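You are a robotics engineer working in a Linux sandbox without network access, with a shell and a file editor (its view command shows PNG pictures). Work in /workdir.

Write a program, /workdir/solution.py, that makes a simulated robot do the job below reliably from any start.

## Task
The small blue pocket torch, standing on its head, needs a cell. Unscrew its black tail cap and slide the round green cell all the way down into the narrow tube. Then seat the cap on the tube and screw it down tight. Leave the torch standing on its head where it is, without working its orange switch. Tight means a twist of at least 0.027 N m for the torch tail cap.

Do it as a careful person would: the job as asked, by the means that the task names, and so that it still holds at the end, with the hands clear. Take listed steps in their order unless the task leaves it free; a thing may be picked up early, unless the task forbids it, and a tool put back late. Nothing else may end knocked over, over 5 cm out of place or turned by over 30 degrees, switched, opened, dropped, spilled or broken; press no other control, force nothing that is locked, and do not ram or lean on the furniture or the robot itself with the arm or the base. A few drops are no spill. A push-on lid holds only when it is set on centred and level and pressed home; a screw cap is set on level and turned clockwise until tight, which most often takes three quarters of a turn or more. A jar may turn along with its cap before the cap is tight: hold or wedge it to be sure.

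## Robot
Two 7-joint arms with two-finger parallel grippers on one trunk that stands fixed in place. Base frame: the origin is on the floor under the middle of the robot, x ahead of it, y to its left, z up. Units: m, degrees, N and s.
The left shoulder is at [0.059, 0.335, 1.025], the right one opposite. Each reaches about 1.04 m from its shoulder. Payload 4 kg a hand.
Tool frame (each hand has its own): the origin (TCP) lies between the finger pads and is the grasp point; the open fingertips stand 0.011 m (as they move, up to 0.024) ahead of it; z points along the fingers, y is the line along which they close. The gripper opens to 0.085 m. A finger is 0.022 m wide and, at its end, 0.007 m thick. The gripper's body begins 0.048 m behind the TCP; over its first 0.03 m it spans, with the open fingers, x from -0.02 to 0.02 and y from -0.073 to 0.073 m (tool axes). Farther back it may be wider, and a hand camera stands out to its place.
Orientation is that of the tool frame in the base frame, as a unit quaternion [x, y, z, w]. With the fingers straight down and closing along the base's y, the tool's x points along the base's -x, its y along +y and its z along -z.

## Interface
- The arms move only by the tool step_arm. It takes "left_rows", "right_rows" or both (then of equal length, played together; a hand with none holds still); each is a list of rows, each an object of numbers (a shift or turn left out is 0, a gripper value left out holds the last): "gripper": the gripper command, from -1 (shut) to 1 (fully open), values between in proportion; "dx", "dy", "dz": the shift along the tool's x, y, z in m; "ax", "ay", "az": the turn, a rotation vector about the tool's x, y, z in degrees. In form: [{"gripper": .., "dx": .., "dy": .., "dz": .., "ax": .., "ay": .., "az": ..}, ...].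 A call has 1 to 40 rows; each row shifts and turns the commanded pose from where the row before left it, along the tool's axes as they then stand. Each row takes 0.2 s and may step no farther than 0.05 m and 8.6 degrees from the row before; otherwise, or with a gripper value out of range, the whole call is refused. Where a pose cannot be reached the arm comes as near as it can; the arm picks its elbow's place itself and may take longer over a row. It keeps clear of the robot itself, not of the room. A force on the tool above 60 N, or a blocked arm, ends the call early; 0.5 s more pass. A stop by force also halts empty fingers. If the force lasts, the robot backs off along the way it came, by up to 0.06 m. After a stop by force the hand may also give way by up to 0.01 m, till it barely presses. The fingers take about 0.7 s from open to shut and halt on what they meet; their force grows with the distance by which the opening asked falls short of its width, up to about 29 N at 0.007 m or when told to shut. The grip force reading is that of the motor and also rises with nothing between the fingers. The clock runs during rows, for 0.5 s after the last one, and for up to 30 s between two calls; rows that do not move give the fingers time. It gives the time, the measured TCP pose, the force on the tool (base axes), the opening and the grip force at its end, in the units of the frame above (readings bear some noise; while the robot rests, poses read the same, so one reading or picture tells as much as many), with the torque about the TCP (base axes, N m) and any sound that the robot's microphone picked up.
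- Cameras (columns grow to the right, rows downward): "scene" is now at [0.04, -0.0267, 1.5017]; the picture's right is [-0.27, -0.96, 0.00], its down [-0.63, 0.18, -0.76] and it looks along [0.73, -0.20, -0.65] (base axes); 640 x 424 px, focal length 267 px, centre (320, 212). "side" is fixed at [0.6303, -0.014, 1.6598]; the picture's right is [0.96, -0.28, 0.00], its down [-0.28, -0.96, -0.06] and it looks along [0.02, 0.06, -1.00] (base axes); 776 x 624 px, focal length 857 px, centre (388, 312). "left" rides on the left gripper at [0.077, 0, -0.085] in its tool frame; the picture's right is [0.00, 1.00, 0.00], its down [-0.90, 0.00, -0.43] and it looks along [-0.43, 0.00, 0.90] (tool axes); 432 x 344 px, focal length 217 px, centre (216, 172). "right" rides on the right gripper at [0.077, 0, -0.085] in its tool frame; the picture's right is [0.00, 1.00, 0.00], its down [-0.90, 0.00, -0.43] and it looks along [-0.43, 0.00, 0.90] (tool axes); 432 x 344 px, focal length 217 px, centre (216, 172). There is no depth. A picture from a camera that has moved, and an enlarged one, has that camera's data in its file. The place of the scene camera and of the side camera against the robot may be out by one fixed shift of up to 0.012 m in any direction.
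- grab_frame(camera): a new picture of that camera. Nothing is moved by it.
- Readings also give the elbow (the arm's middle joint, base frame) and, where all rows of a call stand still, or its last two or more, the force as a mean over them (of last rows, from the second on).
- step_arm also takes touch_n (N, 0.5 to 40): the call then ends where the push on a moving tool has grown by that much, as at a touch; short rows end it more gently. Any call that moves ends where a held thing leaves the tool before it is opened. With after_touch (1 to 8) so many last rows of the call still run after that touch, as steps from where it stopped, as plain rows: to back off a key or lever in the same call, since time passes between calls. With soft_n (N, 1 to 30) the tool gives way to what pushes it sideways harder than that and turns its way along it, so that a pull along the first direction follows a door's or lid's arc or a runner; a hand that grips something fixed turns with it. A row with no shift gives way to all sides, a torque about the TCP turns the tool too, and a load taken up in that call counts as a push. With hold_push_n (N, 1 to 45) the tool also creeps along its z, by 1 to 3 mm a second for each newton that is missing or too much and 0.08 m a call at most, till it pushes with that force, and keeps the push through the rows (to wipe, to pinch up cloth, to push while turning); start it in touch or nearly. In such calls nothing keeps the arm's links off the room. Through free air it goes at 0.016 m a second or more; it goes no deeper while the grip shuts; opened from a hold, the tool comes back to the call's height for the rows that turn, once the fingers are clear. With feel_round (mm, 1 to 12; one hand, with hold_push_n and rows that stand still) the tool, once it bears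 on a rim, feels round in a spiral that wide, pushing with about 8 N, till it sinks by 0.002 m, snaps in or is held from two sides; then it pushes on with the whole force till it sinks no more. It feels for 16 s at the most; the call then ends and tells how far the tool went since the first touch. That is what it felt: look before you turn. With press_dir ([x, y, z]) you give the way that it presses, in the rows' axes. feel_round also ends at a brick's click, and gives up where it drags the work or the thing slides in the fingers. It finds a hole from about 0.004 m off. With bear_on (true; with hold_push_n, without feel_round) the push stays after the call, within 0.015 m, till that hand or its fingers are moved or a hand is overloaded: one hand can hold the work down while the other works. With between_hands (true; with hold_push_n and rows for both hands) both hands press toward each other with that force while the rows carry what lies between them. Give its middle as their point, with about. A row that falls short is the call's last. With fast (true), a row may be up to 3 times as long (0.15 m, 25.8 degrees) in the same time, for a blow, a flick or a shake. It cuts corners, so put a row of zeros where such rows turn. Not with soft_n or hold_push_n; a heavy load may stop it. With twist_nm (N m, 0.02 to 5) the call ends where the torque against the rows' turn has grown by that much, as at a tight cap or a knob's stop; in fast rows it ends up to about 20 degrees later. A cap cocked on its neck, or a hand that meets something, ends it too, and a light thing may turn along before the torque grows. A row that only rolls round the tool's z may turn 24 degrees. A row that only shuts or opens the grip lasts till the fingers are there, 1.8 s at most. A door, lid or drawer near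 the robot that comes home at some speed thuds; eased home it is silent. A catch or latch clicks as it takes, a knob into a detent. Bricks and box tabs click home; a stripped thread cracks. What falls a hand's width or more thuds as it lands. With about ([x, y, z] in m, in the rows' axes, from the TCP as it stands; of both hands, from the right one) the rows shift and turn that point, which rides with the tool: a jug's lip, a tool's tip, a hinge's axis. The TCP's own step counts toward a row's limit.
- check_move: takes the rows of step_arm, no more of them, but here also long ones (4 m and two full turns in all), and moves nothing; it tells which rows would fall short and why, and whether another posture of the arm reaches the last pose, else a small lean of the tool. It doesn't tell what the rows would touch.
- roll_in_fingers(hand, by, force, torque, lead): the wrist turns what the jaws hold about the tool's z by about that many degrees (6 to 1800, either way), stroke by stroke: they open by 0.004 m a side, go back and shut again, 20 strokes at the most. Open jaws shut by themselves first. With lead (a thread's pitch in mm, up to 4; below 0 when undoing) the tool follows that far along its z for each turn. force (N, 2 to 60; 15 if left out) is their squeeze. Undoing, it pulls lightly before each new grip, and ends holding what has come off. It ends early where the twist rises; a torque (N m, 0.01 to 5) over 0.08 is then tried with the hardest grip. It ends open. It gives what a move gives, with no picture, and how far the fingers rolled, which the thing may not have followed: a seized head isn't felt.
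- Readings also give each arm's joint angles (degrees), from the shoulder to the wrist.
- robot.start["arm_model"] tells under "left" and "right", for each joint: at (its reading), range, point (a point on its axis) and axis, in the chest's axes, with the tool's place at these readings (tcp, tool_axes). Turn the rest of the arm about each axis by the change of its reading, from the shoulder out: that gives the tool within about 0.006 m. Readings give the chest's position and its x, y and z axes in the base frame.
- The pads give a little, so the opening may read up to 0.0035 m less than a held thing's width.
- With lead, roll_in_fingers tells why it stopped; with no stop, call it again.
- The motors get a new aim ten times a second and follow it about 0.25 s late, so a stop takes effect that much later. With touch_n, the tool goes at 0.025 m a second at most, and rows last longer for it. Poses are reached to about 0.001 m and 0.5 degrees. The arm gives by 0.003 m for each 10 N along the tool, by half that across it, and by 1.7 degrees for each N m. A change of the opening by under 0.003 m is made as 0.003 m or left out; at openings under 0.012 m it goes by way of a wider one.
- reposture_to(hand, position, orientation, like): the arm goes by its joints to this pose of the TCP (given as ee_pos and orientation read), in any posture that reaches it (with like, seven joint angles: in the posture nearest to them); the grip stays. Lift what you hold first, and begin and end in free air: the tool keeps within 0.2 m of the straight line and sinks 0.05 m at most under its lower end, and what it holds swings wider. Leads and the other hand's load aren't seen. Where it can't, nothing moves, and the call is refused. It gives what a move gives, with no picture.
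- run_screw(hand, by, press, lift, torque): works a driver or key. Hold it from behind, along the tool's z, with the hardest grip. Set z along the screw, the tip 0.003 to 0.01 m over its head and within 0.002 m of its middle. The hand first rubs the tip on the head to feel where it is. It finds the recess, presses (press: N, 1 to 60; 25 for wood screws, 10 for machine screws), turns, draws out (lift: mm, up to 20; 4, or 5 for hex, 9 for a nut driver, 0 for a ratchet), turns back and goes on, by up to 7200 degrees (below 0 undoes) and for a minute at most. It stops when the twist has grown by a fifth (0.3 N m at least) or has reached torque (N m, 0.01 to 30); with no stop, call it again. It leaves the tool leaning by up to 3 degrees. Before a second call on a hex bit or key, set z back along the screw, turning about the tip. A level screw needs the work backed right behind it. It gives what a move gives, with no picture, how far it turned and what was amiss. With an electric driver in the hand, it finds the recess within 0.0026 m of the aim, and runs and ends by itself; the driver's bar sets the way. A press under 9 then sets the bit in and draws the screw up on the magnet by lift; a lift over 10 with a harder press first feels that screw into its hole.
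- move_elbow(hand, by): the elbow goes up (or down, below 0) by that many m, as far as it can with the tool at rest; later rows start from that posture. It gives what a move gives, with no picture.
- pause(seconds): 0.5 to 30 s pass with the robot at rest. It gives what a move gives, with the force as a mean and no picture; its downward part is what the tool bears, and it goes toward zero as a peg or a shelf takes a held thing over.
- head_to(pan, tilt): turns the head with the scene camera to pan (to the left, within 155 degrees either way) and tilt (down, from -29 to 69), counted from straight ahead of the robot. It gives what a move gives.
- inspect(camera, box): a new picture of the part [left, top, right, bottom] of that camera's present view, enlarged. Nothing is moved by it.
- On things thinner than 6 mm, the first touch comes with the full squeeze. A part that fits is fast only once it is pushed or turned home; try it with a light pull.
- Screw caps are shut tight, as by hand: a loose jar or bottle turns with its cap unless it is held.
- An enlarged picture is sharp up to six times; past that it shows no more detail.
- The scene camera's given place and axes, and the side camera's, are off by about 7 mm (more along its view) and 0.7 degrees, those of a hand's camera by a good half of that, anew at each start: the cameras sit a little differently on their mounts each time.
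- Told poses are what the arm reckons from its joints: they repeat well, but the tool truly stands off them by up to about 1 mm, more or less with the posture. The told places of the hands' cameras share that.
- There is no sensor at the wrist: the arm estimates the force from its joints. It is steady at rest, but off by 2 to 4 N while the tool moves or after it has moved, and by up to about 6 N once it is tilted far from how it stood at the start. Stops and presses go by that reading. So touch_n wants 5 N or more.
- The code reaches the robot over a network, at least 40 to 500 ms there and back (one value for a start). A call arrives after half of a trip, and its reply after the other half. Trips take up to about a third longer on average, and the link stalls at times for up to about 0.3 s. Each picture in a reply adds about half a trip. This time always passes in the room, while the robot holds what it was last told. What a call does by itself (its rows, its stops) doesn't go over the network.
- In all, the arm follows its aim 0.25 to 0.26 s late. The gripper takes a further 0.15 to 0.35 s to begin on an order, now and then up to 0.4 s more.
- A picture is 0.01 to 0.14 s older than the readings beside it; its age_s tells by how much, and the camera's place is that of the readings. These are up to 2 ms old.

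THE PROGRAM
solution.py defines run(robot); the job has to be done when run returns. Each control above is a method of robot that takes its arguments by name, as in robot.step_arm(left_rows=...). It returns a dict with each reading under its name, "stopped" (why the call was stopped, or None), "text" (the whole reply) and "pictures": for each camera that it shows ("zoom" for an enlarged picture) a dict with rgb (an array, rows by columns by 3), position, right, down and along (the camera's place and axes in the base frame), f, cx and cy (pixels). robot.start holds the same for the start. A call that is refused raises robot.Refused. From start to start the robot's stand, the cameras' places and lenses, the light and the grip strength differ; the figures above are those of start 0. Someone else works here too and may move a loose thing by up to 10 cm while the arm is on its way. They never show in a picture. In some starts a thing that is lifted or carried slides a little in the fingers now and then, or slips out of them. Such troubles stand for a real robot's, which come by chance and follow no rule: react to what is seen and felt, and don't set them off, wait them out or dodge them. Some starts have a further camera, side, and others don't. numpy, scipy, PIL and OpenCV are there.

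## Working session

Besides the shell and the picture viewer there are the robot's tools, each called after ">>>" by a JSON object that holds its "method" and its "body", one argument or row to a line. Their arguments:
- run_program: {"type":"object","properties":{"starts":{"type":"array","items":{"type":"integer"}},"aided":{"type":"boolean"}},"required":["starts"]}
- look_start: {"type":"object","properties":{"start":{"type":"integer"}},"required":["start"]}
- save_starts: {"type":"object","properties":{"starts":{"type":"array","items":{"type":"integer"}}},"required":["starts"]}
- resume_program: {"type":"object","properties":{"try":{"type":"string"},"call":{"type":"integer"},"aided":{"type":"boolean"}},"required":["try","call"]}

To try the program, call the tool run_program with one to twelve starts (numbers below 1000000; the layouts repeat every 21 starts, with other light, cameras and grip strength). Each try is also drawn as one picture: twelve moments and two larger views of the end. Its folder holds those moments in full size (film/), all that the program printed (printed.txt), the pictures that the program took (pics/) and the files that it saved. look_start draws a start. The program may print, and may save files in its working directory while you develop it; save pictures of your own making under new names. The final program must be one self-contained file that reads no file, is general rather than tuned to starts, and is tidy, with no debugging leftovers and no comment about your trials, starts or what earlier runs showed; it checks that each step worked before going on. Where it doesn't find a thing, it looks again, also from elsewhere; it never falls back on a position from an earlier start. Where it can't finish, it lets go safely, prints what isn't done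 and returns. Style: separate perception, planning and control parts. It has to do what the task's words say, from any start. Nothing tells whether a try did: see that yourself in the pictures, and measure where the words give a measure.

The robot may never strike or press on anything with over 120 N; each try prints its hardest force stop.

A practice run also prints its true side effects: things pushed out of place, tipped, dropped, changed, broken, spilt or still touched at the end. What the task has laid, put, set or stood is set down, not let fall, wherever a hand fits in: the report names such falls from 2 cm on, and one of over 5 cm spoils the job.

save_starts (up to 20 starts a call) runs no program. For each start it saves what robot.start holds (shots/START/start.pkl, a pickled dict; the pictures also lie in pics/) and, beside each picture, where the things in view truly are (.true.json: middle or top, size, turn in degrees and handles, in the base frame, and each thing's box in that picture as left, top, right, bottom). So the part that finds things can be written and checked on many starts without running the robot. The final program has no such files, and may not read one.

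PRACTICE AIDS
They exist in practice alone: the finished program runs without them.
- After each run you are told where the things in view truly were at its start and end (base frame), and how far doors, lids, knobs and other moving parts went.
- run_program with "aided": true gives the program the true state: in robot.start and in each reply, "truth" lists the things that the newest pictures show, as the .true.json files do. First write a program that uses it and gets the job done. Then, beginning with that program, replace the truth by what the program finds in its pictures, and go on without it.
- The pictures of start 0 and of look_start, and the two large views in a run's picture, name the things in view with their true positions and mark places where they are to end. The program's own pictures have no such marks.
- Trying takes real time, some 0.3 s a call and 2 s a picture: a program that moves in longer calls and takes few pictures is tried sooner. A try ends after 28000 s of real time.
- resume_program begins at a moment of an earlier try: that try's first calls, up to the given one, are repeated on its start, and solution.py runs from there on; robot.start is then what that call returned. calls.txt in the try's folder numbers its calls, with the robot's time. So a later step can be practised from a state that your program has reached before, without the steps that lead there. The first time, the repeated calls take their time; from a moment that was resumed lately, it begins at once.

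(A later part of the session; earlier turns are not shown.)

```bash
cd /workdir; ls; wc -l src/*; cat build.sh; cat src/p0_head.py src/p1_geom.py src/p2_vision.py
```

```text
build.sh
clean.py
dev
pics
runs
shots
solution.py
src
start0
tools_montage.py
viz
   15 src/p0_head.py
   87 src/p1_geom.py
  237 src/p2_vision.py
  152 src/p3_find.py
  264 src/p4_plan.py
  150 src/p5_arm.py
  544 src/p6_job.py
 1449 total
#!/bin/bash
cd /workdir; cat src/p*.py > clean.py
if [ "$1" = clean ]; then cp clean.py solution.py; else cat clean.py dev/hooks.py $1 > solution.py; fi
python -c "import solution" && wc -l clean.py
"""Put a cell into a pocket torch that stands on its head.

The left hand steadies the barrel. The right hand unscrews the tail cap, parks it, lowers the
cell into the tube, and screws the cap back on. Lengths are in metres and angles in degrees.
"""
from collections import namedtuple
from itertools import islice, product

import cv2
import numpy as np
from scipy.spatial import cKDTree
from scipy.spatial.transform import Rotation

UP = np.array([0.0, 0.0, 1.0])

# ---------------------------------------------------------------------------------------------
# Shapes of the parts and of the robot
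# ---------------------------------------------------------------------------------------------

# The blue body of the torch, as (height over the bench, radius).
TORCH_PROFILE = ((0.0126, 0.0173), (0.015, 0.0173), (0.031, 0.012), (0.051, 0.012), (0.075, 0.0123))
MOUTH_HEIGHT, BARREL_RADIUS, BORE_RADIUS = 0.076, 0.012, 0.0085
SWITCH_HEIGHT, SWITCH_RADIUS = 0.042, 0.017
CAP_HEIGHT, CAP_RADIUS, CAP_FLUTES, THREAD_PITCH = 0.016, 0.0124, 20, 0.002
CELL_LENGTH, CELL_RADIUS, CELL_BAND, CELL_PROUD = 0.050, 0.007, 0.008, 0.004

SHOULDER, ARM_LENGTH, HAND_LENGTH = np.array([0.059, 0.335, 1.025]), 0.72, 0.31
FULL_OPENING, PAD_HALF_WIDTH, FINGER_LINK = 0.085, 0.011, 0.057
CAMERA_PLACE = np.array([0.077, 0.0, -0.085])
CAMERA_AXES = np.array([[0, 1, 0], [-0.9026, 0, -0.4305], [-0.4305, 0, 0.9026]]).T

# A round thing: its middle, and the way to the end that belongs on top.
Place = namedtuple("Place", "centre axis")
# A tool or a camera: its origin, and its axes as columns.
Frame = namedtuple("Frame", "position axes")


def unit(vector):
    return vector / np.maximum(np.linalg.norm(vector, axis=-1, keepdims=True), 1e-12)


def distance(a, b):
    return np.linalg.norm(a - b, axis=-1)


def heading(yaw):
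    return np.array([np.cos(np.radians(yaw)), np.sin(np.radians(yaw)), 0.0])


def yaw_of(vector):
    return np.degrees(np.arctan2(vector[1], vector[0]))


def wrapped(angle):
    return (angle + 180.0) % 360.0 - 180.0


def angle_between(a, b):
    return np.degrees(np.arccos(np.clip(unit(a) @ unit(b), -1.0, 1.0)))


def rotation(axis, angle):
    return Rotation.from_rotvec(unit(axis) * np.radians(angle)).as_matrix()


def swing(a, b):
    """The least rotation that takes one direction to another."""
    return rotation(np.cross(a, b), angle_between(a, b))


def spokes(axis, count):
    """Unit vectors all round an axis."""
    angles = np.linspace(0, 2 * np.pi, count, endpoint=False)
    first = unit(np.cross(axis, UP if abs(axis[2]) < 0.9 else heading(0)))
    return np.outer(np.cos(angles), first) + np.outer(np.sin(angles), np.cross(axis, first))


def shifted(frame, shift):
    return Frame(frame.position + shift, frame.axes)


def to_tool(frame, place):
    return Place((place.centre - frame.position) @ frame.axes, place.axis @ frame.axes)


def from_tool(frame, place):
    return Place(frame.position + frame.axes @ place.centre, frame.axes @ place.axis)


def cylinder_points(place, length, radius):
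    ring = radius * spokes(place.axis, 10)
    levels = np.linspace(-length / 2, length / 2, int(length / 0.008) + 2)
    return np.vstack([place.centre + level * place.axis + ring for level in levels])


def torch_points(mouth, proud):
    """Points on the torch, with whatever stands so far proud of its mouth."""
    barrel = Place(mouth + (proud - 0.03) / 2 * UP, UP)
    head = Place(mouth - (MOUTH_HEIGHT - 0.023) * UP, UP)
    return np.vstack([cylinder_points(barrel, proud + 0.03, CAP_RADIUS), cylinder_points(head, 0.046, 0.018)])


# ---------------------------------------------------------------------------------------------
# Perception: pictures, colours and the fitting of outlines
# ---------------------------------------------------------------------------------------------

def ramp(value, low, high):
    return np.clip((value - low) / (high - low), 0.0, 1.0)


def blue(rgb):
    r, g, b = np.moveaxis(rgb, -1, 0)
    return ramp((b - r) / (b + r + 0.05), 0.08, 0.28) * ramp((b - g) / (b + 0.03), 0.03, 0.17)


def green(rgb):
    r, g, b = np.moveaxis(rgb, -1, 0)
    return ramp((g - np.maximum(r, b)) / (g + 0.05), 0.06, 0.28)


def orange(rgb):
    r, g, b = np.moveaxis(rgb, -1, 0)
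    return ramp((r - np.maximum(g, b)) / (r + 0.05), 0.2, 0.45)


def dark(rgb):
    return ramp(rgb.max(axis=-1), 0.6, 0.2)


def black(rgb):
    return dark(rgb) * (1 - blue(rgb)) * (1 - green(rgb))


def grey_finger(rgb):
    return ramp(rgb.max(axis=-1), 1.0, 0.4)


class View:
    """A picture, balanced so that the bench is white, with its camera's place and lens."""

    def __init__(self, picture, origin=None, axes=None):
        told = np.column_stack([picture["right"], picture["down"], picture["along"]])
        self.origin = np.array(picture["position"], float) if origin is None else origin
        self.axes = told if axes is None else axes
        self.focal, self.middle = picture["f"], np.array([picture["cx"], picture["cy"]]) - 0.5
        rgb = cv2.GaussianBlur(np.asarray(picture["rgb"], np.float32), (0, 0), 0.7)
        self.size = np.array(rgb.shape[1::-1])
        pixels = rgb[::4, ::4].reshape(-1, 3)
        pixels = pixels[pixels.max(axis=1) < max(245.0, np.percentile(pixels, 60))]
        floor = pixels.min(axis=1)
        self.rgb = rgb / np.median(pixels[floor >= np.percentile(floor, 70)], axis=0)

    def depth(self, points):
        return (points - self.origin) @ self.axes[:, 2]

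    def scale(self, point):
        """Pixels per metre at a point."""
        return self.focal / self.depth(point)

    def project(self, points):
        local = (points - self.origin) @ self.axes
        return self.middle + self.focal * local[..., :2] / np.maximum(local[..., 2:], 1e-3)

    def ray(self, pixels):
        flat = (np.asarray(pixels, float) - self.middle) / self.focal
        return flat @ self.axes[:, :2].T + self.axes[:, 2]

    def on_level(self, pixels, height):
        ray = self.ray(pixels)
        return self.origin + ray * (height - self.origin[2]) / np.minimum(ray[..., 2:], -1e-3)

    def inside(self, pixels, margin=0.0):
        return np.all((pixels >= margin) & (pixels <= self.size - 1 - margin), axis=-1)

    def sample(self, pixels):
        grid = np.asarray(pixels, np.float32).reshape(-1, pixels.shape[-2], 2)
        colours = cv2.remap(self.rgb, grid, None, cv2.INTER_LINEAR, borderMode=cv2.BORDER_REPLICATE)
        return colours.reshape(*pixels.shape[:-1], 3)

    def colours_at(self, points):
        return self.sample(self.project(points))


# Points on an expected edge, the way it runs, the way out of its region and that region's colour.
Edge = namedtuple("Edge", "points tangents outward tint")


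def side_edges(eye, start, start_radius, end, end_radius, tint, count=14):
    """The two flanks of a cone or cylinder."""
    axis = unit(end - start)
    slope = (end_radius - start_radius) / np.linalg.norm(end - start)
    height = (eye - start) @ axis
    across = eye - start - height * axis
    cosine = (start_radius + slope * height) / max(np.linalg.norm(across), 1e-9)
    if abs(cosine) > 0.9:
        return []
    edges, share = [], np.linspace(0.08, 0.92, count)[:, None]
    for sign in (1, -1):
        out = cosine * unit(across) + sign * np.sqrt(1 - cosine ** 2) * np.cross(axis, unit(across))
        a, b = start + start_radius * out, end + end_radius * out
        edges.append(Edge(a + share * (b - a), np.tile(unit(b - a), (count, 1)),
                          np.tile(out, (count, 1)), tint))
    return edges


def rim_edges(eye, centre, axis, radius, tint, half, outward=None, count=40):
    """The near (half=1), far (-1) or whole (0) part of a circle; a hole has a negative radius."""
    out = spokes(axis, count)
    points = centre + radius * out
    if half:
        keep = half * np.sum(out * unit(eye - points), axis=1) > (0.12 if half > 0 else 0.0)
        out, points = out[keep], points[keep]
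    way = out if outward is None else np.tile(outward, (len(out), 1))
    return [Edge(points, np.cross(axis, out), way, tint)] if len(out) else []


def cap_edges(place, eye):
    toward = place.axis * np.sign((eye - place.centre) @ place.axis)
    near, far = (place.centre + s * toward * (CAP_HEIGHT / 2 - 0.0002) for s in (1, -1))
    return (side_edges(eye, far, CAP_RADIUS, near, CAP_RADIUS, black, 10)
            + rim_edges(eye, near, toward, CAP_RADIUS - 0.0001, black, -1, count=48)
            + rim_edges(eye, far, toward, CAP_RADIUS - 0.0001, black, 1, -toward, count=48))


def cap_top_edges(place, eye):
    return rim_edges(eye, place.centre, place.axis, CAP_RADIUS - 0.0004, black, 0, count=9 * CAP_FLUTES)


def cell_edges(place, eye):
    top, tip = (place.centre + s * place.axis * (CELL_LENGTH / 2 - 0.0005) for s in (1, -1))
    seam = tip + CELL_BAND * place.axis
    return (side_edges(eye, seam, CELL_RADIUS, top, CELL_RADIUS, green, 24)
            + side_edges(eye, tip, CELL_RADIUS, seam, CELL_RADIUS, black, 5)
            + rim_edges(eye, seam, place.axis, CELL_RADIUS, green, 1, -place.axis, 24)
            + rim_edges(eye, top, place.axis, CELL_RADIUS, green, 1, place.axis, 24)
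            + rim_edges(eye, tip, place.axis, CELL_RADIUS, black, 1, -place.axis, 24))


def body_edges(place, eye):
    """The blue body of the torch; here and below, the torch's place is that of its mouth."""
    rings = [(place.centre + (h - MOUTH_HEIGHT) * place.axis, r) for h, r in TORCH_PROFILE]
    edges = rim_edges(eye, rings[0][0], place.axis, rings[0][1], blue, 1, -place.axis, 56)
    for low, high, count in zip(rings, rings[1:], (2, 8, 10, 10)):
        edges += side_edges(eye, *low, *high, blue, count)
    return edges


def mouth_edges(place, eye):
    return (rim_edges(eye, place.centre, place.axis, BARREL_RADIUS, blue, -1, count=64)
            + rim_edges(eye, place.centre, place.axis, -BORE_RADIUS, blue, 0, count=40))


def open_torch_edges(place, eye):
    return body_edges(place, eye) + rim_edges(eye, place.centre, place.axis, BARREL_RADIUS, blue, -1)


def capped_torch_edges(place, eye):
    cap = Place(place.centre + (CAP_HEIGHT / 2 + 0.0003) * place.axis, place.axis)
    return body_edges(place, eye) + cap_edges(cap, eye)


def finger_edges(place, _eye):
    """The open pads, placed by the point between their tips and the line along which they close."""
    axes, edges = swing(np.array([0.0, 1.0, 0.0]), place.axis), []
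    for side in (1, -1):
        mirror = np.array([1, side, 1]) / 1000
        for start, end, out in (((-7, 42.8, 0), (7, 42.8, 0), (0, -1, 0)),
                                ((9.7, 44, -1), (9.7, 48.8, -1), (1, 0, 0)),
                                ((-10.6, 42.8, -6), (-10.6, 42.8, -30), (0, -1, 0))):
            points = place.centre + np.linspace(start * mirror, end * mirror, 12) @ axes.T
            ways = [np.tile(unit(way), (12, 1)) for way in (points[-1] - points[0], axes @ (out * mirror))]
            edges.append(Edge(points, *ways, grey_finger))
    return edges


def find_edge(view, edge, reach):
    """Search across an expected edge; gives its normals, the offsets in pixels and their worth."""
    pixels = view.project(edge.points)
    along = unit(view.project(edge.points + 1e-4 * edge.tangents) - pixels)
    normals = along[:, ::-1] * [1, -1]
    normals *= np.sign(np.sum(normals * (view.project(edge.points + 1e-4 * edge.outward) - pixels),
                              axis=1, keepdims=True))
    half, pad = int(max(2.0, reach * view.scale(edge.points.mean(axis=0))) * 2), 6
    steps = np.arange(-half - pad, half + pad + 1) / 2
    line = pixels[:, None] + steps[None, :, None] * normals[:, None]
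    colours = sum(view.sample(line + s * along[:, None]) for s in (-1, 0, 1)) / 3
    tint, at = edge.tint(colours), np.arange(pad, len(steps) - pad)
    change = np.linalg.norm(colours[:, 2:] - colours[:, :-2], axis=2)
    gate = np.clip(sum(tint[:, at - k] - tint[:, at + k] for k in (3, 4, 5, 6)) / 4, 0, 1)
    best = np.argmax(change[:, at - 1] * gate, axis=1)
    offsets, worth = steps[at[best]], ramp(gate[np.arange(len(best)), best], 0.15, 0.5)
    for _ in range(3):
        pull = change ** 2 * np.exp(-(steps[1:-1] - offsets[:, None]) ** 2 / 2) + 1e-15
        offsets = pull @ steps[1:-1] / pull.sum(axis=1)
    return normals, offsets, worth * view.inside(pixels, 4)


def slides(*directions):
    return [np.r_[direction, 0, 0, 0] for direction in directions]


def turns(*axes):
    """Turns, scaled to move a thing's ends about as far as a unit slide."""
    return [np.r_[0, 0, 0, 40.0 * np.asarray(axis)] for axis in axes]


ON_BENCH = slides(*np.eye(3)[:2])
ANYWHERE = slides(*np.eye(3))


def align(views, edges_of, place, freedom, reach=0.003):
    """Move a shape along the given freedoms until its edges lie on those in the pictures.

    Gives its place and the share of its outline that was matched.
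    """
    basis = np.array(freedom, float).T
    for width in np.geomspace(reach, 0.0006, 7):
        slopes, misses, worths = [], [], []
        for view in views:
            for edge in edges_of(place, view.origin):
                normals, offsets, worth = find_edge(view, edge, width)
                pixels, scale = view.project(edge.points), view.scale(edge.points)
                push = normals @ view.axes[:, :2].T - np.outer(
                    np.sum(normals * (pixels - view.middle), axis=1) / view.focal, view.axes[:, 2])
                slopes.append(np.hstack([push, np.cross(edge.points - place.centre, push)]) @ basis)
                misses.append(offsets / scale)
                worths.append(worth)
        slopes, misses, worths = np.vstack(slopes), np.hstack(misses), np.hstack(worths)
        step = np.zeros(basis.shape[1])
        for _ in range(6):
            weights = worths / (1 + ((misses - slopes @ step) / (0.35 * width)) ** 2)
            normal = slopes.T @ (weights[:, None] * slopes) + 0.02 * np.eye(len(step))
            step = np.linalg.solve(normal, slopes.T @ (weights * misses))
        motion = basis @ step
        place = Place(place.centre + motion[:3], Rotation.from_rotvec(motion[3:]).apply(place.axis))
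    tolerance = max(0.0005, 0.8 / min(view.scale(place.centre) for view in views))
    return place, float(np.mean(worths * (abs(misses - slopes @ step) < tolerance)))
```

```bash
cd /workdir; cat src/p3_find.py src/p4_plan.py
```

```text
# ---------------------------------------------------------------------------------------------
# Perception: finding and measuring things
# ---------------------------------------------------------------------------------------------

# A loose part; tinted is how far the middle of its coloured surface lies from its own middle.
Kind = namedtuple("Kind", "name length radius edges tint tinted")
CAP = Kind("cap", CAP_HEIGHT, CAP_RADIUS, cap_edges, black, 0.0)
CELL = Kind("cell", CELL_LENGTH, CELL_RADIUS, cell_edges, green, CELL_BAND / 2)
HOLLOW = 0.016


def stands(axis):
    return abs(axis[2]) > 0.5


def resting(kind, spot, axis, bench):
    height = kind.length / 2 if stands(axis) else kind.radius
    return Place(np.array([spot[0], spot[1], bench + height]), axis)


def blobs(view, tint, gap):
    """The pixels of each patch of a colour, with gaps of so many pixels filled in."""
    kernel = cv2.getStructuringElement(cv2.MORPH_ELLIPSE, (int(gap) | 1,) * 2)
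    mask = cv2.morphologyEx((tint(view.rgb) > (0.3 if tint is green else 0.65)).astype(np.uint8), cv2.MORPH_CLOSE, kernel)
    _, labels, boxes, _ = cv2.connectedComponentsWithStats(mask)
    for label, (left, top, width, height, area) in enumerate(boxes):
        if label and area >= 20:
            rows, columns = np.nonzero(labels[top:top + height, left:left + width] == label)
            yield np.column_stack([columns + left, rows + top])


def camera_mount(picture):
    """Where a hand's camera truly sits in its tool frame, judged by the open fingers."""
    view = View(picture, CAMERA_PLACE, CAMERA_AXES)
    seen = tips = Place(np.array([0.0, 0.0, 0.0103]), np.array([0.0, 1.0, 0.0]))
    for reach in (0.010, 0.005):
        seen, match = align([view], finger_edges, seen, ANYWHERE + turns(CAMERA_AXES[:, 2]), reach)
    back = swing(seen.axis, tips.axis)
    return Frame(tips.centre + back @ (CAMERA_PLACE - seen.centre), back @ CAMERA_AXES), match


def find_torch(view, edges_of, expected=None):
    """The mouth of the upright torch, or None; with nothing expected, its size gives its distance."""
    guesses = [] if expected is None else [expected]
    drop = MOUTH_HEIGHT - 0.037
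    for pixels in blobs(view, blue, 3):
        ray = view.ray(pixels.mean(axis=0))
        if expected is None:
            steep = abs(unit(ray)[2])
            area = 0.00165 * np.sqrt(1 - steep ** 2) + 0.00035 * steep
            middle = view.origin + ray * view.focal * np.sqrt(area * np.linalg.norm(ray) / len(pixels))
        else:
            middle = view.on_level(pixels.mean(axis=0), expected[2] - drop)
        area = len(pixels) / view.scale(middle) ** 2
        if 0.0003 < area < 0.004 and np.hypot(*middle[:2]) < 1.2 and 0.4 < middle[2] < 1.2:
            guesses.append(middle + drop * UP)
    best, best_match = None, 0.45
    for guess in guesses:
        place = Place(guess, UP)
        for reach in (0.012, 0.006):
            place, match = align([view], edges_of, place, ANYWHERE, reach)
        if match > best_match and (expected is None or abs(place.centre[2] - expected[2]) < 0.035):
            best, best_match = place.centre, match
    return best


def patches(view, kind, bench, near):
    """Middle and yaw of each patch on the bench with the part's colour and size, nearest first."""
    found = []
    for pixels in blobs(view, kind.tint, 0.004 * max(view.scale(near), 1000)):
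        flat = view.on_level(pixels, bench + kind.radius)
        middle = flat.mean(axis=0)
        share = len(pixels) / view.scale(middle) ** 2 / (2 * kind.radius * kind.length)
        if 0.2 < share < 2.6 and distance(middle, near) < 0.35:
            found.append((middle, cv2.minAreaRect((1000 * flat[:, :2]).astype(np.float32))[2]))
    return sorted(found, key=lambda patch: distance(patch[0], near))


def find_loose(view, kind, bench, near, believed=None):
    """The place of the cap or the cell at rest on the bench in an enlarged view, or None."""
    guesses = [] if believed is None else [believed]
    for middle, yaw in patches(view, kind, bench, near)[:2]:
        for axis in [heading(yaw + turn) for turn in (0, 90, 180, 270)] + [UP, -UP]:
            level = resting(kind, middle, axis, bench).centre[2] + kind.tinted * axis[2]
            spot = view.on_level(view.project(middle), level) - kind.tinted * axis
            guesses.append(resting(kind, spot, axis, bench))
    fits = [align([view], kind.edges, guess, ON_BENCH + turns(UP), 0.004) for guess in guesses]
    place, match = max(fits, key=lambda fit: fit[1], default=(None, 0.0))
    if match < 0.6:
        return None
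    if kind is CELL:
        return place
    return cap_sense(view, place, believed)


def cap_sense(view, cap, believed):
    """Tell the cap's closed end from its open one, which its outline doesn't."""
    sight = unit(view.origin - cap.centre)
    toward = cap.axis * np.sign(sight @ cap.axis)
    if sight @ toward > 0.6:
        return Place(cap.centre, -toward if hollow_look(view, cap) > HOLLOW else toward)
    if believed is not None and abs(believed.axis @ cap.axis) > 0.7:
        return Place(cap.centre, cap.axis * np.sign(believed.axis @ cap.axis))
    return Place(cap.centre, cap.axis * (-1 if cap.axis @ heading(PICK_YAW) > 0 else 1))


def hollow_look(view, cap):
    """How much fine detail shows in the end of the cap that faces the camera: the open end has a spring."""
    toward = cap.axis * np.sign((view.origin - cap.centre) @ cap.axis)
    across, steps = spokes(toward, 4), np.linspace(-0.0065, 0.0065, 53)
    grid = steps[:, None, None] * across[0] + steps[:, None] * across[1]
    shade = view.colours_at(cap.centre + toward * CAP_HEIGHT / 2 + grid).mean(axis=-1)
    return float(np.std(shade - cv2.GaussianBlur(shade, (0, 0), 3)))


def ring_share(view, tint, centre, radius):
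    """How much of the near side of a level ring has a colour."""
    out = spokes(UP, 36)
    out = out[out @ unit((view.origin - centre) * [1, 1, 0]) > 0.5]
    return float(np.mean(tint(view.colours_at(centre + radius * out))))


def flute_wave(view, top):
    """The ripple of the rim of the cap's top; its phase goes once round for each flute that passes."""
    place = Place(top, UP)
    for freedom, reach in ((ON_BENCH, 0.004), (ANYWHERE, 0.0015)):
        place, _ = align([view], cap_top_edges, place, freedom, reach)
    rim = cap_top_edges(place, view.origin)[0]
    _, offsets, worth = find_edge(view, rim, 0.0006)
    ripple = offsets - np.mean([np.roll(offsets, k) for k in range(-4, 5)], axis=0)
    waves = (rim.outward[:, 0] + 1j * rim.outward[:, 1]) ** CAP_FLUTES
    return np.mean(worth * np.clip(ripple / (0.0002 * view.scale(top)), -1, 1) * waves)


def switch_area(view, switch):
    """How much of the orange switch shows beside the pads, in square millimetres."""
    return 1e6 * float(orange(view.rgb).sum()) / view.scale(switch) ** 2


def bench_clutter(view, bench, middle, known):
    """Points round the work where the bench isn't seen to be bare, apart from the known things."""
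    steps = np.arange(-0.3, 0.301, 0.01)
    grid = np.array([[middle[0] + x, middle[1] + y, bench] for x, y in product(steps, steps)])
    pixels, scale = view.project(grid), view.scale(middle)
    kernel = np.ones((int(0.01 * scale) | 1,) * 2, np.uint8)
    low, high = (spread(view.rgb.min(axis=2), kernel) for spread in (cv2.erode, cv2.dilate))
    taken = (low < 0.6) | ((low < 0.75) & (high - low > 0.22))
    columns, rows = np.clip(pixels, 0, view.size - 1).astype(int).T
    strange = cKDTree(view.project(known)).query(pixels)[0] > 0.022 * scale
    return grid[(taken[rows, columns] | ~view.inside(pixels)) & strange]


# ---------------------------------------------------------------------------------------------
# Planning: tool poses, clearances, routes and grips
# ---------------------------------------------------------------------------------------------

PICK_YAW = 55.0     # the right hand takes a lying part best when it points this way along it
HOVER = 0.035       # the height over a grip from which the hand takes its last look
FINGERTIPS = np.array([0.0, 0.0, 0.02])

# A way to hold a part: the tool's frame and angles, the width between the pads, the part in the tool.
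Grip = namedtuple("Grip", "frame yaw pitch width held cost")
# Turns of the cap: the right hand swings about the torch between two yaws.
Stroke = namedtuple("Stroke", "pitch low high")


def tool_axes(yaw, pitch):
    """Pads closing level, fingers leaning toward the yaw; at a positive pitch the camera is on top."""
    sine, cosine = np.sin(np.radians(pitch)), np.cos(np.radians(pitch))
    x, z = cosine * heading(yaw) + sine * UP, sine * heading(yaw) - cosine * UP
    return np.column_stack([x, np.cross(z, x), z])


def leaning_axes(yaw, bearing, lean):
    """A tool that points down at a yaw, then leans its fingers toward a bearing."""
    return rotation(np.cross(heading(bearing), UP), lean) @ tool_axes(yaw, 0)


def easy_yaw(side):
    """The yaw in the middle of a wrist's range; side is 1 for the left arm and -1 for the right."""
    return -30.0 * side


def attitude(axes, side):
    """The tool's yaw and the bearing of its lean, both from the easy yaw, and how far it leans."""
    z = axes[:, 2]
    yaws = np.array([yaw_of(swing(z, -UP) @ axes[:, 0]), yaw_of(z)])
    return np.r_[wrapped(yaws - easy_yaw(side)), angle_between(z, -UP)]


def glide(start, goal, side, pivot=FINGERTIPS, step=0.04, turn=8.0):
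    """Frames from one to another in which a point of the tool runs straight and the wrist unwinds."""
    first, last = attitude(start.axes, side), attitude(goal.axes, side)
    if first[2] < 1.5:
        first[1] = last[1]
    ends = [frame.position + frame.axes @ pivot for frame in (start, goal)]

    def at(share):
        yaw, bearing, lean = first + share * (last - first) + [easy_yaw(side), easy_yaw(side), 0]
        axes = leaning_axes(yaw, bearing, lean)
        return Frame(ends[0] + share * (ends[1] - ends[0]) - axes @ pivot, axes)

    probes = [start] + [at(share) for share in np.linspace(0.125, 1, 8)]
    count = max(max(distance(a.position, b.position) / step,
                    np.degrees(Rotation.from_matrix(a.axes.T @ b.axes).magnitude()) / turn)
                for a, b in zip(probes, probes[1:]))
    count = max(1, int(np.ceil(8 * count)))
    return [at(k / count) for k in range(1, count)] + [goal]


def fingertip(opening):
    return 0.024 - FINGER_LINK + np.sqrt(FINGER_LINK ** 2 - (opening / 2 - 0.0056) ** 2)


def hand_boxes(opening):
    """The hand and wrist as boxes in the tool frame, each by its lowest and highest corner."""
    tip, gap = fingertip(opening), opening / 2
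    knuckles = 0.056 + 0.4 * gap
    boxes = [((-0.020, -knuckles, -0.078), (0.020, knuckles, -0.048)),
             ((-0.040, -0.040, -0.300), (0.040, 0.040, -0.078)),
             ((0.040, -0.014, -0.105), (0.085, 0.014, -0.078)),
             ((-0.066, -0.020, -0.135), (-0.040, 0.020, -0.090)),
             ((0.040, -0.047, -0.180), (0.080, 0.047, -0.135))]
    for half, inner, outer, back, front in ((PAD_HALF_WIDTH, 0.0, 0.008, 0.014, 0.0),
                                            (PAD_HALF_WIDTH, 0.0, 0.015, 0.040, 0.014),
                                            (0.0135, 0.0, 0.033, 0.075, 0.040),
                                            (0.0195, 0.002, 0.013, 0.075, 0.042)):
        boxes += [((-half, gap + inner, tip - back), (half, gap + outer, tip - front)),
                  ((-half, -gap - outer, tip - back), (half, -gap - inner, tip - front))]
    return np.array(boxes)


def hand_points(frame, opening):
    points = []
    for low, high in hand_boxes(opening):
        spacing = 0.008 if np.prod(high - low) < 2e-5 else 0.018
        points += product(*(np.linspace(a, b, int((b - a) / spacing) + 2) for a, b in zip(low, high)))
    return frame.position + np.array(points) @ frame.axes.T


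def hand_gap(frame, opening, points):
    boxes, local = hand_boxes(opening), (points - frame.position) @ frame.axes
    outside = np.maximum(np.maximum(boxes[:, :1] - local, local - boxes[:, 1:]), 0)
    return np.sqrt(np.min(np.sum(outside ** 2, axis=-1), initial=1.0))


def hand_bottom(frame, opening):
    return frame.position[2] + (hand_boxes(opening) * frame.axes[2]).min(axis=1).sum(axis=1).min()


def pinch(point, yaw, pitch, width, floor):
    """The tool frame whose pads close on a point and reach down to the height of the floor."""
    sine, cosine = abs(np.sin(np.radians(pitch))), np.cos(np.radians(pitch))
    across = min((point[2] - floor) / (sine + cosine), PAD_HALF_WIDTH)
    depth = (point[2] - floor - across * sine) / cosine
    pad = np.array([np.sign(pitch) * (across - PAD_HALF_WIDTH), 0.0, fingertip(width) - depth])
    axes = tool_axes(yaw, pitch)
    return Frame(point - axes @ pad, axes)


def cap_pinch(cap_bottom, yaw, pitch):
    return pinch(cap_bottom + 0.013 * UP, yaw, pitch, 2 * CAP_RADIUS, cap_bottom[2] + 0.002)


def carrying(held, centre, axes):
    """The tool frame that puts the middle of a held part at a point."""
    return Frame(centre - axes @ held.centre, axes)


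def approach_opening(width):
    return width + 0.018


def effort(kind, place):
    """A rough measure of the handling that a part at rest needs before it can go to the torch."""
    if place.axis[2] < -0.5:
        return 5.0
    if place.axis[2] > 0.5:
        return 0.0 if kind is CAP else 2.0
    return (kind is CAP) + max(0.0, abs(wrapped(yaw_of(-place.axis) - PICK_YAW)) - 15) / 60


class Workspace:
    """What one hand can reach, and what it has to keep clear of."""

    def __init__(self, side, bench, obstacles, clutter):
        self.side, self.bench, self.obstacles, self.clutter = side, bench, obstacles, clutter
        self.tree = cKDTree(obstacles)

    def reaches(self, frame):
        wrist = frame.position - HAND_LENGTH * frame.axes[:, 2]
        if not 0.33 < distance(wrist, SHOULDER * [1, self.side, 1]) < ARM_LENGTH:
            return False
        yaw, bearing, lean = attitude(frame.axes, self.side)
        return abs(yaw) < 171 and (abs(bearing) < 100 or lean < 20)

    def room(self, frame, opening, load=None):
        """The gap to the nearest obstacle and the height over the bench, of the hand and its load."""
        gap, bottom = hand_gap(frame, opening, self.obstacles), hand_bottom(frame, opening)
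        if load is not None:
            points = frame.position + load @ frame.axes.T
            gap, bottom = min(gap, self.tree.query(points)[0].min()), min(bottom, points[:, 2].min())
        return np.array([gap, bottom - self.bench])

    def allows(self, frame, opening, gap=0.004):
        return self.reaches(frame) and np.all(self.room(frame, opening) > [gap, 0.0002])

    def allows_descent(self, frame, opening, gap=0.004):
        return all(self.allows(shifted(frame, h * UP), opening, gap) for h in (0, HOVER / 2, HOVER))

    def route(self, start, goal, opening, load=None):
        """Waypoints to a goal with as little lifting as keeps everything clear, or None."""
        ends = np.minimum(self.room(start, opening, load), self.room(goal, opening, load))
        needed = np.minimum(0.75 * ends - 1e-4, [0.010, 0.02 if load is None else 0.005])
        pivot = FINGERTIPS if load is None else load.mean(axis=0)
        lifts = (0.0, 0.015, 0.04, 0.08, 0.13, 0.2)
        for rise, fall in sorted(product(lifts, lifts), key=sum):
            stops = [shifted(start, rise * UP)] * (rise > 0) + [shifted(goal, fall * UP)] * (fall > 0)
            stops = [start] + stops + [goal]
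            frames = (frame for a, b in zip(stops, stops[1:])
                      for frame in glide(a, b, self.side, pivot, 0.015, 10.0))
            if all(self.reaches(f) and np.all(self.room(f, opening, load) > needed) for f in frames):
                return stops[1:]
        return None

    def viewpoints(self, target, span, roll):
        """Frames from which the camera sees a point: from above, or slantwise with the wrist rolled."""
        choices = product(range(-60, 61, 15), (0, 8, -8, 16, 24), (0, 0.05))
        for turn, more, farther in sorted(choices, key=lambda c: abs(c[0]) + 3 * abs(c[1]) + 900 * c[2]):
            bearing = 1.5 * easy_yaw(self.side) + turn
            axes = leaning_axes(bearing - self.side * roll, bearing, 28 + more)
            frame = Frame(target - axes @ ((span + farther) * CAMERA_AXES[:, 2] + CAMERA_PLACE), axes)
            if self.allows(frame, FULL_OPENING, 0.015) and self.room(frame, FULL_OPENING)[1] > 0.04:
                yield frame

    def barrel_grips(self, mouth):
        """Nearly level grips on the barrel, between the cap and the switch."""
        for yaw in (-76, -68, -84, -60, -50):
            axes = tool_axes(yaw, 86)
            frame = Frame(mouth - 0.015 * UP - 0.012 * axes[:, 2], axes)
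            if self.allows(frame, 0.06) and self.allows(shifted(frame, -0.07 * axes[:, 2]), FULL_OPENING):
                yield frame

    def strokes(self, mouth):
        """Wide swings about the cap, the most upright first."""
        for span, pitch in product((75, 55, 35), (30, 38, 46, 54)):
            for low in sorted(range(-30, 96 - span, 10), key=abs):
                frames = [cap_pinch(mouth, yaw, pitch) for yaw in np.linspace(low, low + span, 5)]
                if all(self.allows_descent(frame, 0.036, 0.002) for frame in frames):
                    yield Stroke(pitch, low, low + span)

    def free_spots(self, kind, mouth):
        """Bare places on the bench near the torch, on the right hand's side, the best first."""
        crowd = [cKDTree(np.vstack([points[:, :2], [[9.0, 9.0]]])) for points in (self.clutter, self.obstacles)]
        ranked = []
        for span, yaw in product((0.07, 0.095, 0.12, 0.15), range(-180, 1, 15)):
            spot = mouth + span * heading(yaw)
            bare, clear = (tree.query(spot[:2])[0] - max(kind.length / 2, kind.radius) for tree in crowd)
            if bare > 0.02 and clear > (0.035 if kind is CAP else 0.06):
                ranked.append((span - 0.6 * min(bare, 0.08) - 0.3 * min(clear, 0.07)
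                               + 0.0002 * abs(yaw + 105), spot))
        return [spot for _, spot in sorted(ranked, key=lambda entry: entry[0])]

    def grips(self, kind, place):
        """The ways to take a part off the bench, the plainest first."""
        floor, options = self.bench + 0.001, []
        if stands(place.axis):
            top = place.centre + kind.length / 2 * UP
            floor = top[2] - 0.014
            for yaw, back in product(range(-180, 180, 15), (0, 0.004, 0.007)):
                options.append((yaw, top - 0.003 * UP, back, 2 * kind.radius, 100 * back))
        else:
            along = yaw_of(-place.axis)
            shifts = (0, 0.004, 0.008) if kind is CAP else (0, 0.018)
            for turn, back in product((0, 180), shifts):
                options.append((along + turn, place.centre, back, 2 * kind.radius, 20 * back))
            options += [(along + turn, place.centre, 0, kind.length, 0.2) for turn in (90, -90)]
        found = []
        for (yaw, point, back, width, cost), pitch in product(options, (30, 42, 55, -35, -55)):
            frame = pinch(point - back * np.sign(pitch) * heading(yaw), yaw, pitch, width, floor)
            if self.allows_descent(frame, approach_opening(width)):
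                crowded = hand_gap(frame, approach_opening(width), self.clutter + 0.012 * UP) < 0.008
                cost += 10 * crowded + 0.3 * (pitch < 0) + abs(pitch) / 200
                cost += abs(attitude(frame.axes, self.side)[1]) / 400
                found.append(Grip(frame, yaw, pitch, width, to_tool(frame, place), cost))
        return sorted(found, key=lambda grip: grip.cost)

    def deliveries(self, kind, grip, mouth):
        """Frames that hold a gripped part upright at its depth in or on the tube, the best first."""
        lower_end = mouth + (THREAD_PITCH if kind is CAP else -0.028) * UP
        for pitch in (grip.pitch,) if kind is CAP else (grip.pitch, grip.pitch - 90):
            for bearing in sorted(range(-30, 91, 15), key=lambda yaw: abs(yaw - 20)):
                axes = tool_axes(bearing + 180 * (pitch < 0), pitch)
                frame = carrying(grip.held, lower_end + kind.length / 2 * UP, axes)
                if (abs(pitch) < 56 and (axes @ grip.held.axis)[2] > 0.99
                        and hand_bottom(frame, grip.width) > mouth[2] + 0.001
                        and self.allows_descent(frame, grip.width + 0.012, 0.002)):
                    yield frame

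    def placings(self, kind, grips, spots):
        """Ways to set a part down in a handier place or posture, as (grip, frame), the best first."""
        ranked = []
        for grip, tumble, yaw in product(grips, (0, -90, 90), range(-180, 180, 15)):
            axes = tool_axes(yaw, grip.pitch + tumble)
            if abs(grip.pitch + tumble) > 61 or abs(wrapped(yaw_of(axes[:, 2]) - easy_yaw(self.side))) > 80:
                continue
            for rank, spot in enumerate(spots):
                place = resting(kind, spot, axes @ grip.held.axis, self.bench)
                cost = (effort(kind, place) + grip.cost + abs(wrapped(yaw - grip.yaw)) / 600
                        + 0.2 * bool(tumble) + 0.05 * rank)
                ranked.append((cost, grip, carrying(grip.held, place.centre, axes)))
        for _, grip, frame in sorted(ranked, key=lambda entry: entry[0]):
            if self.allows_descent(frame, approach_opening(grip.width)):
                yield grip, frame
```

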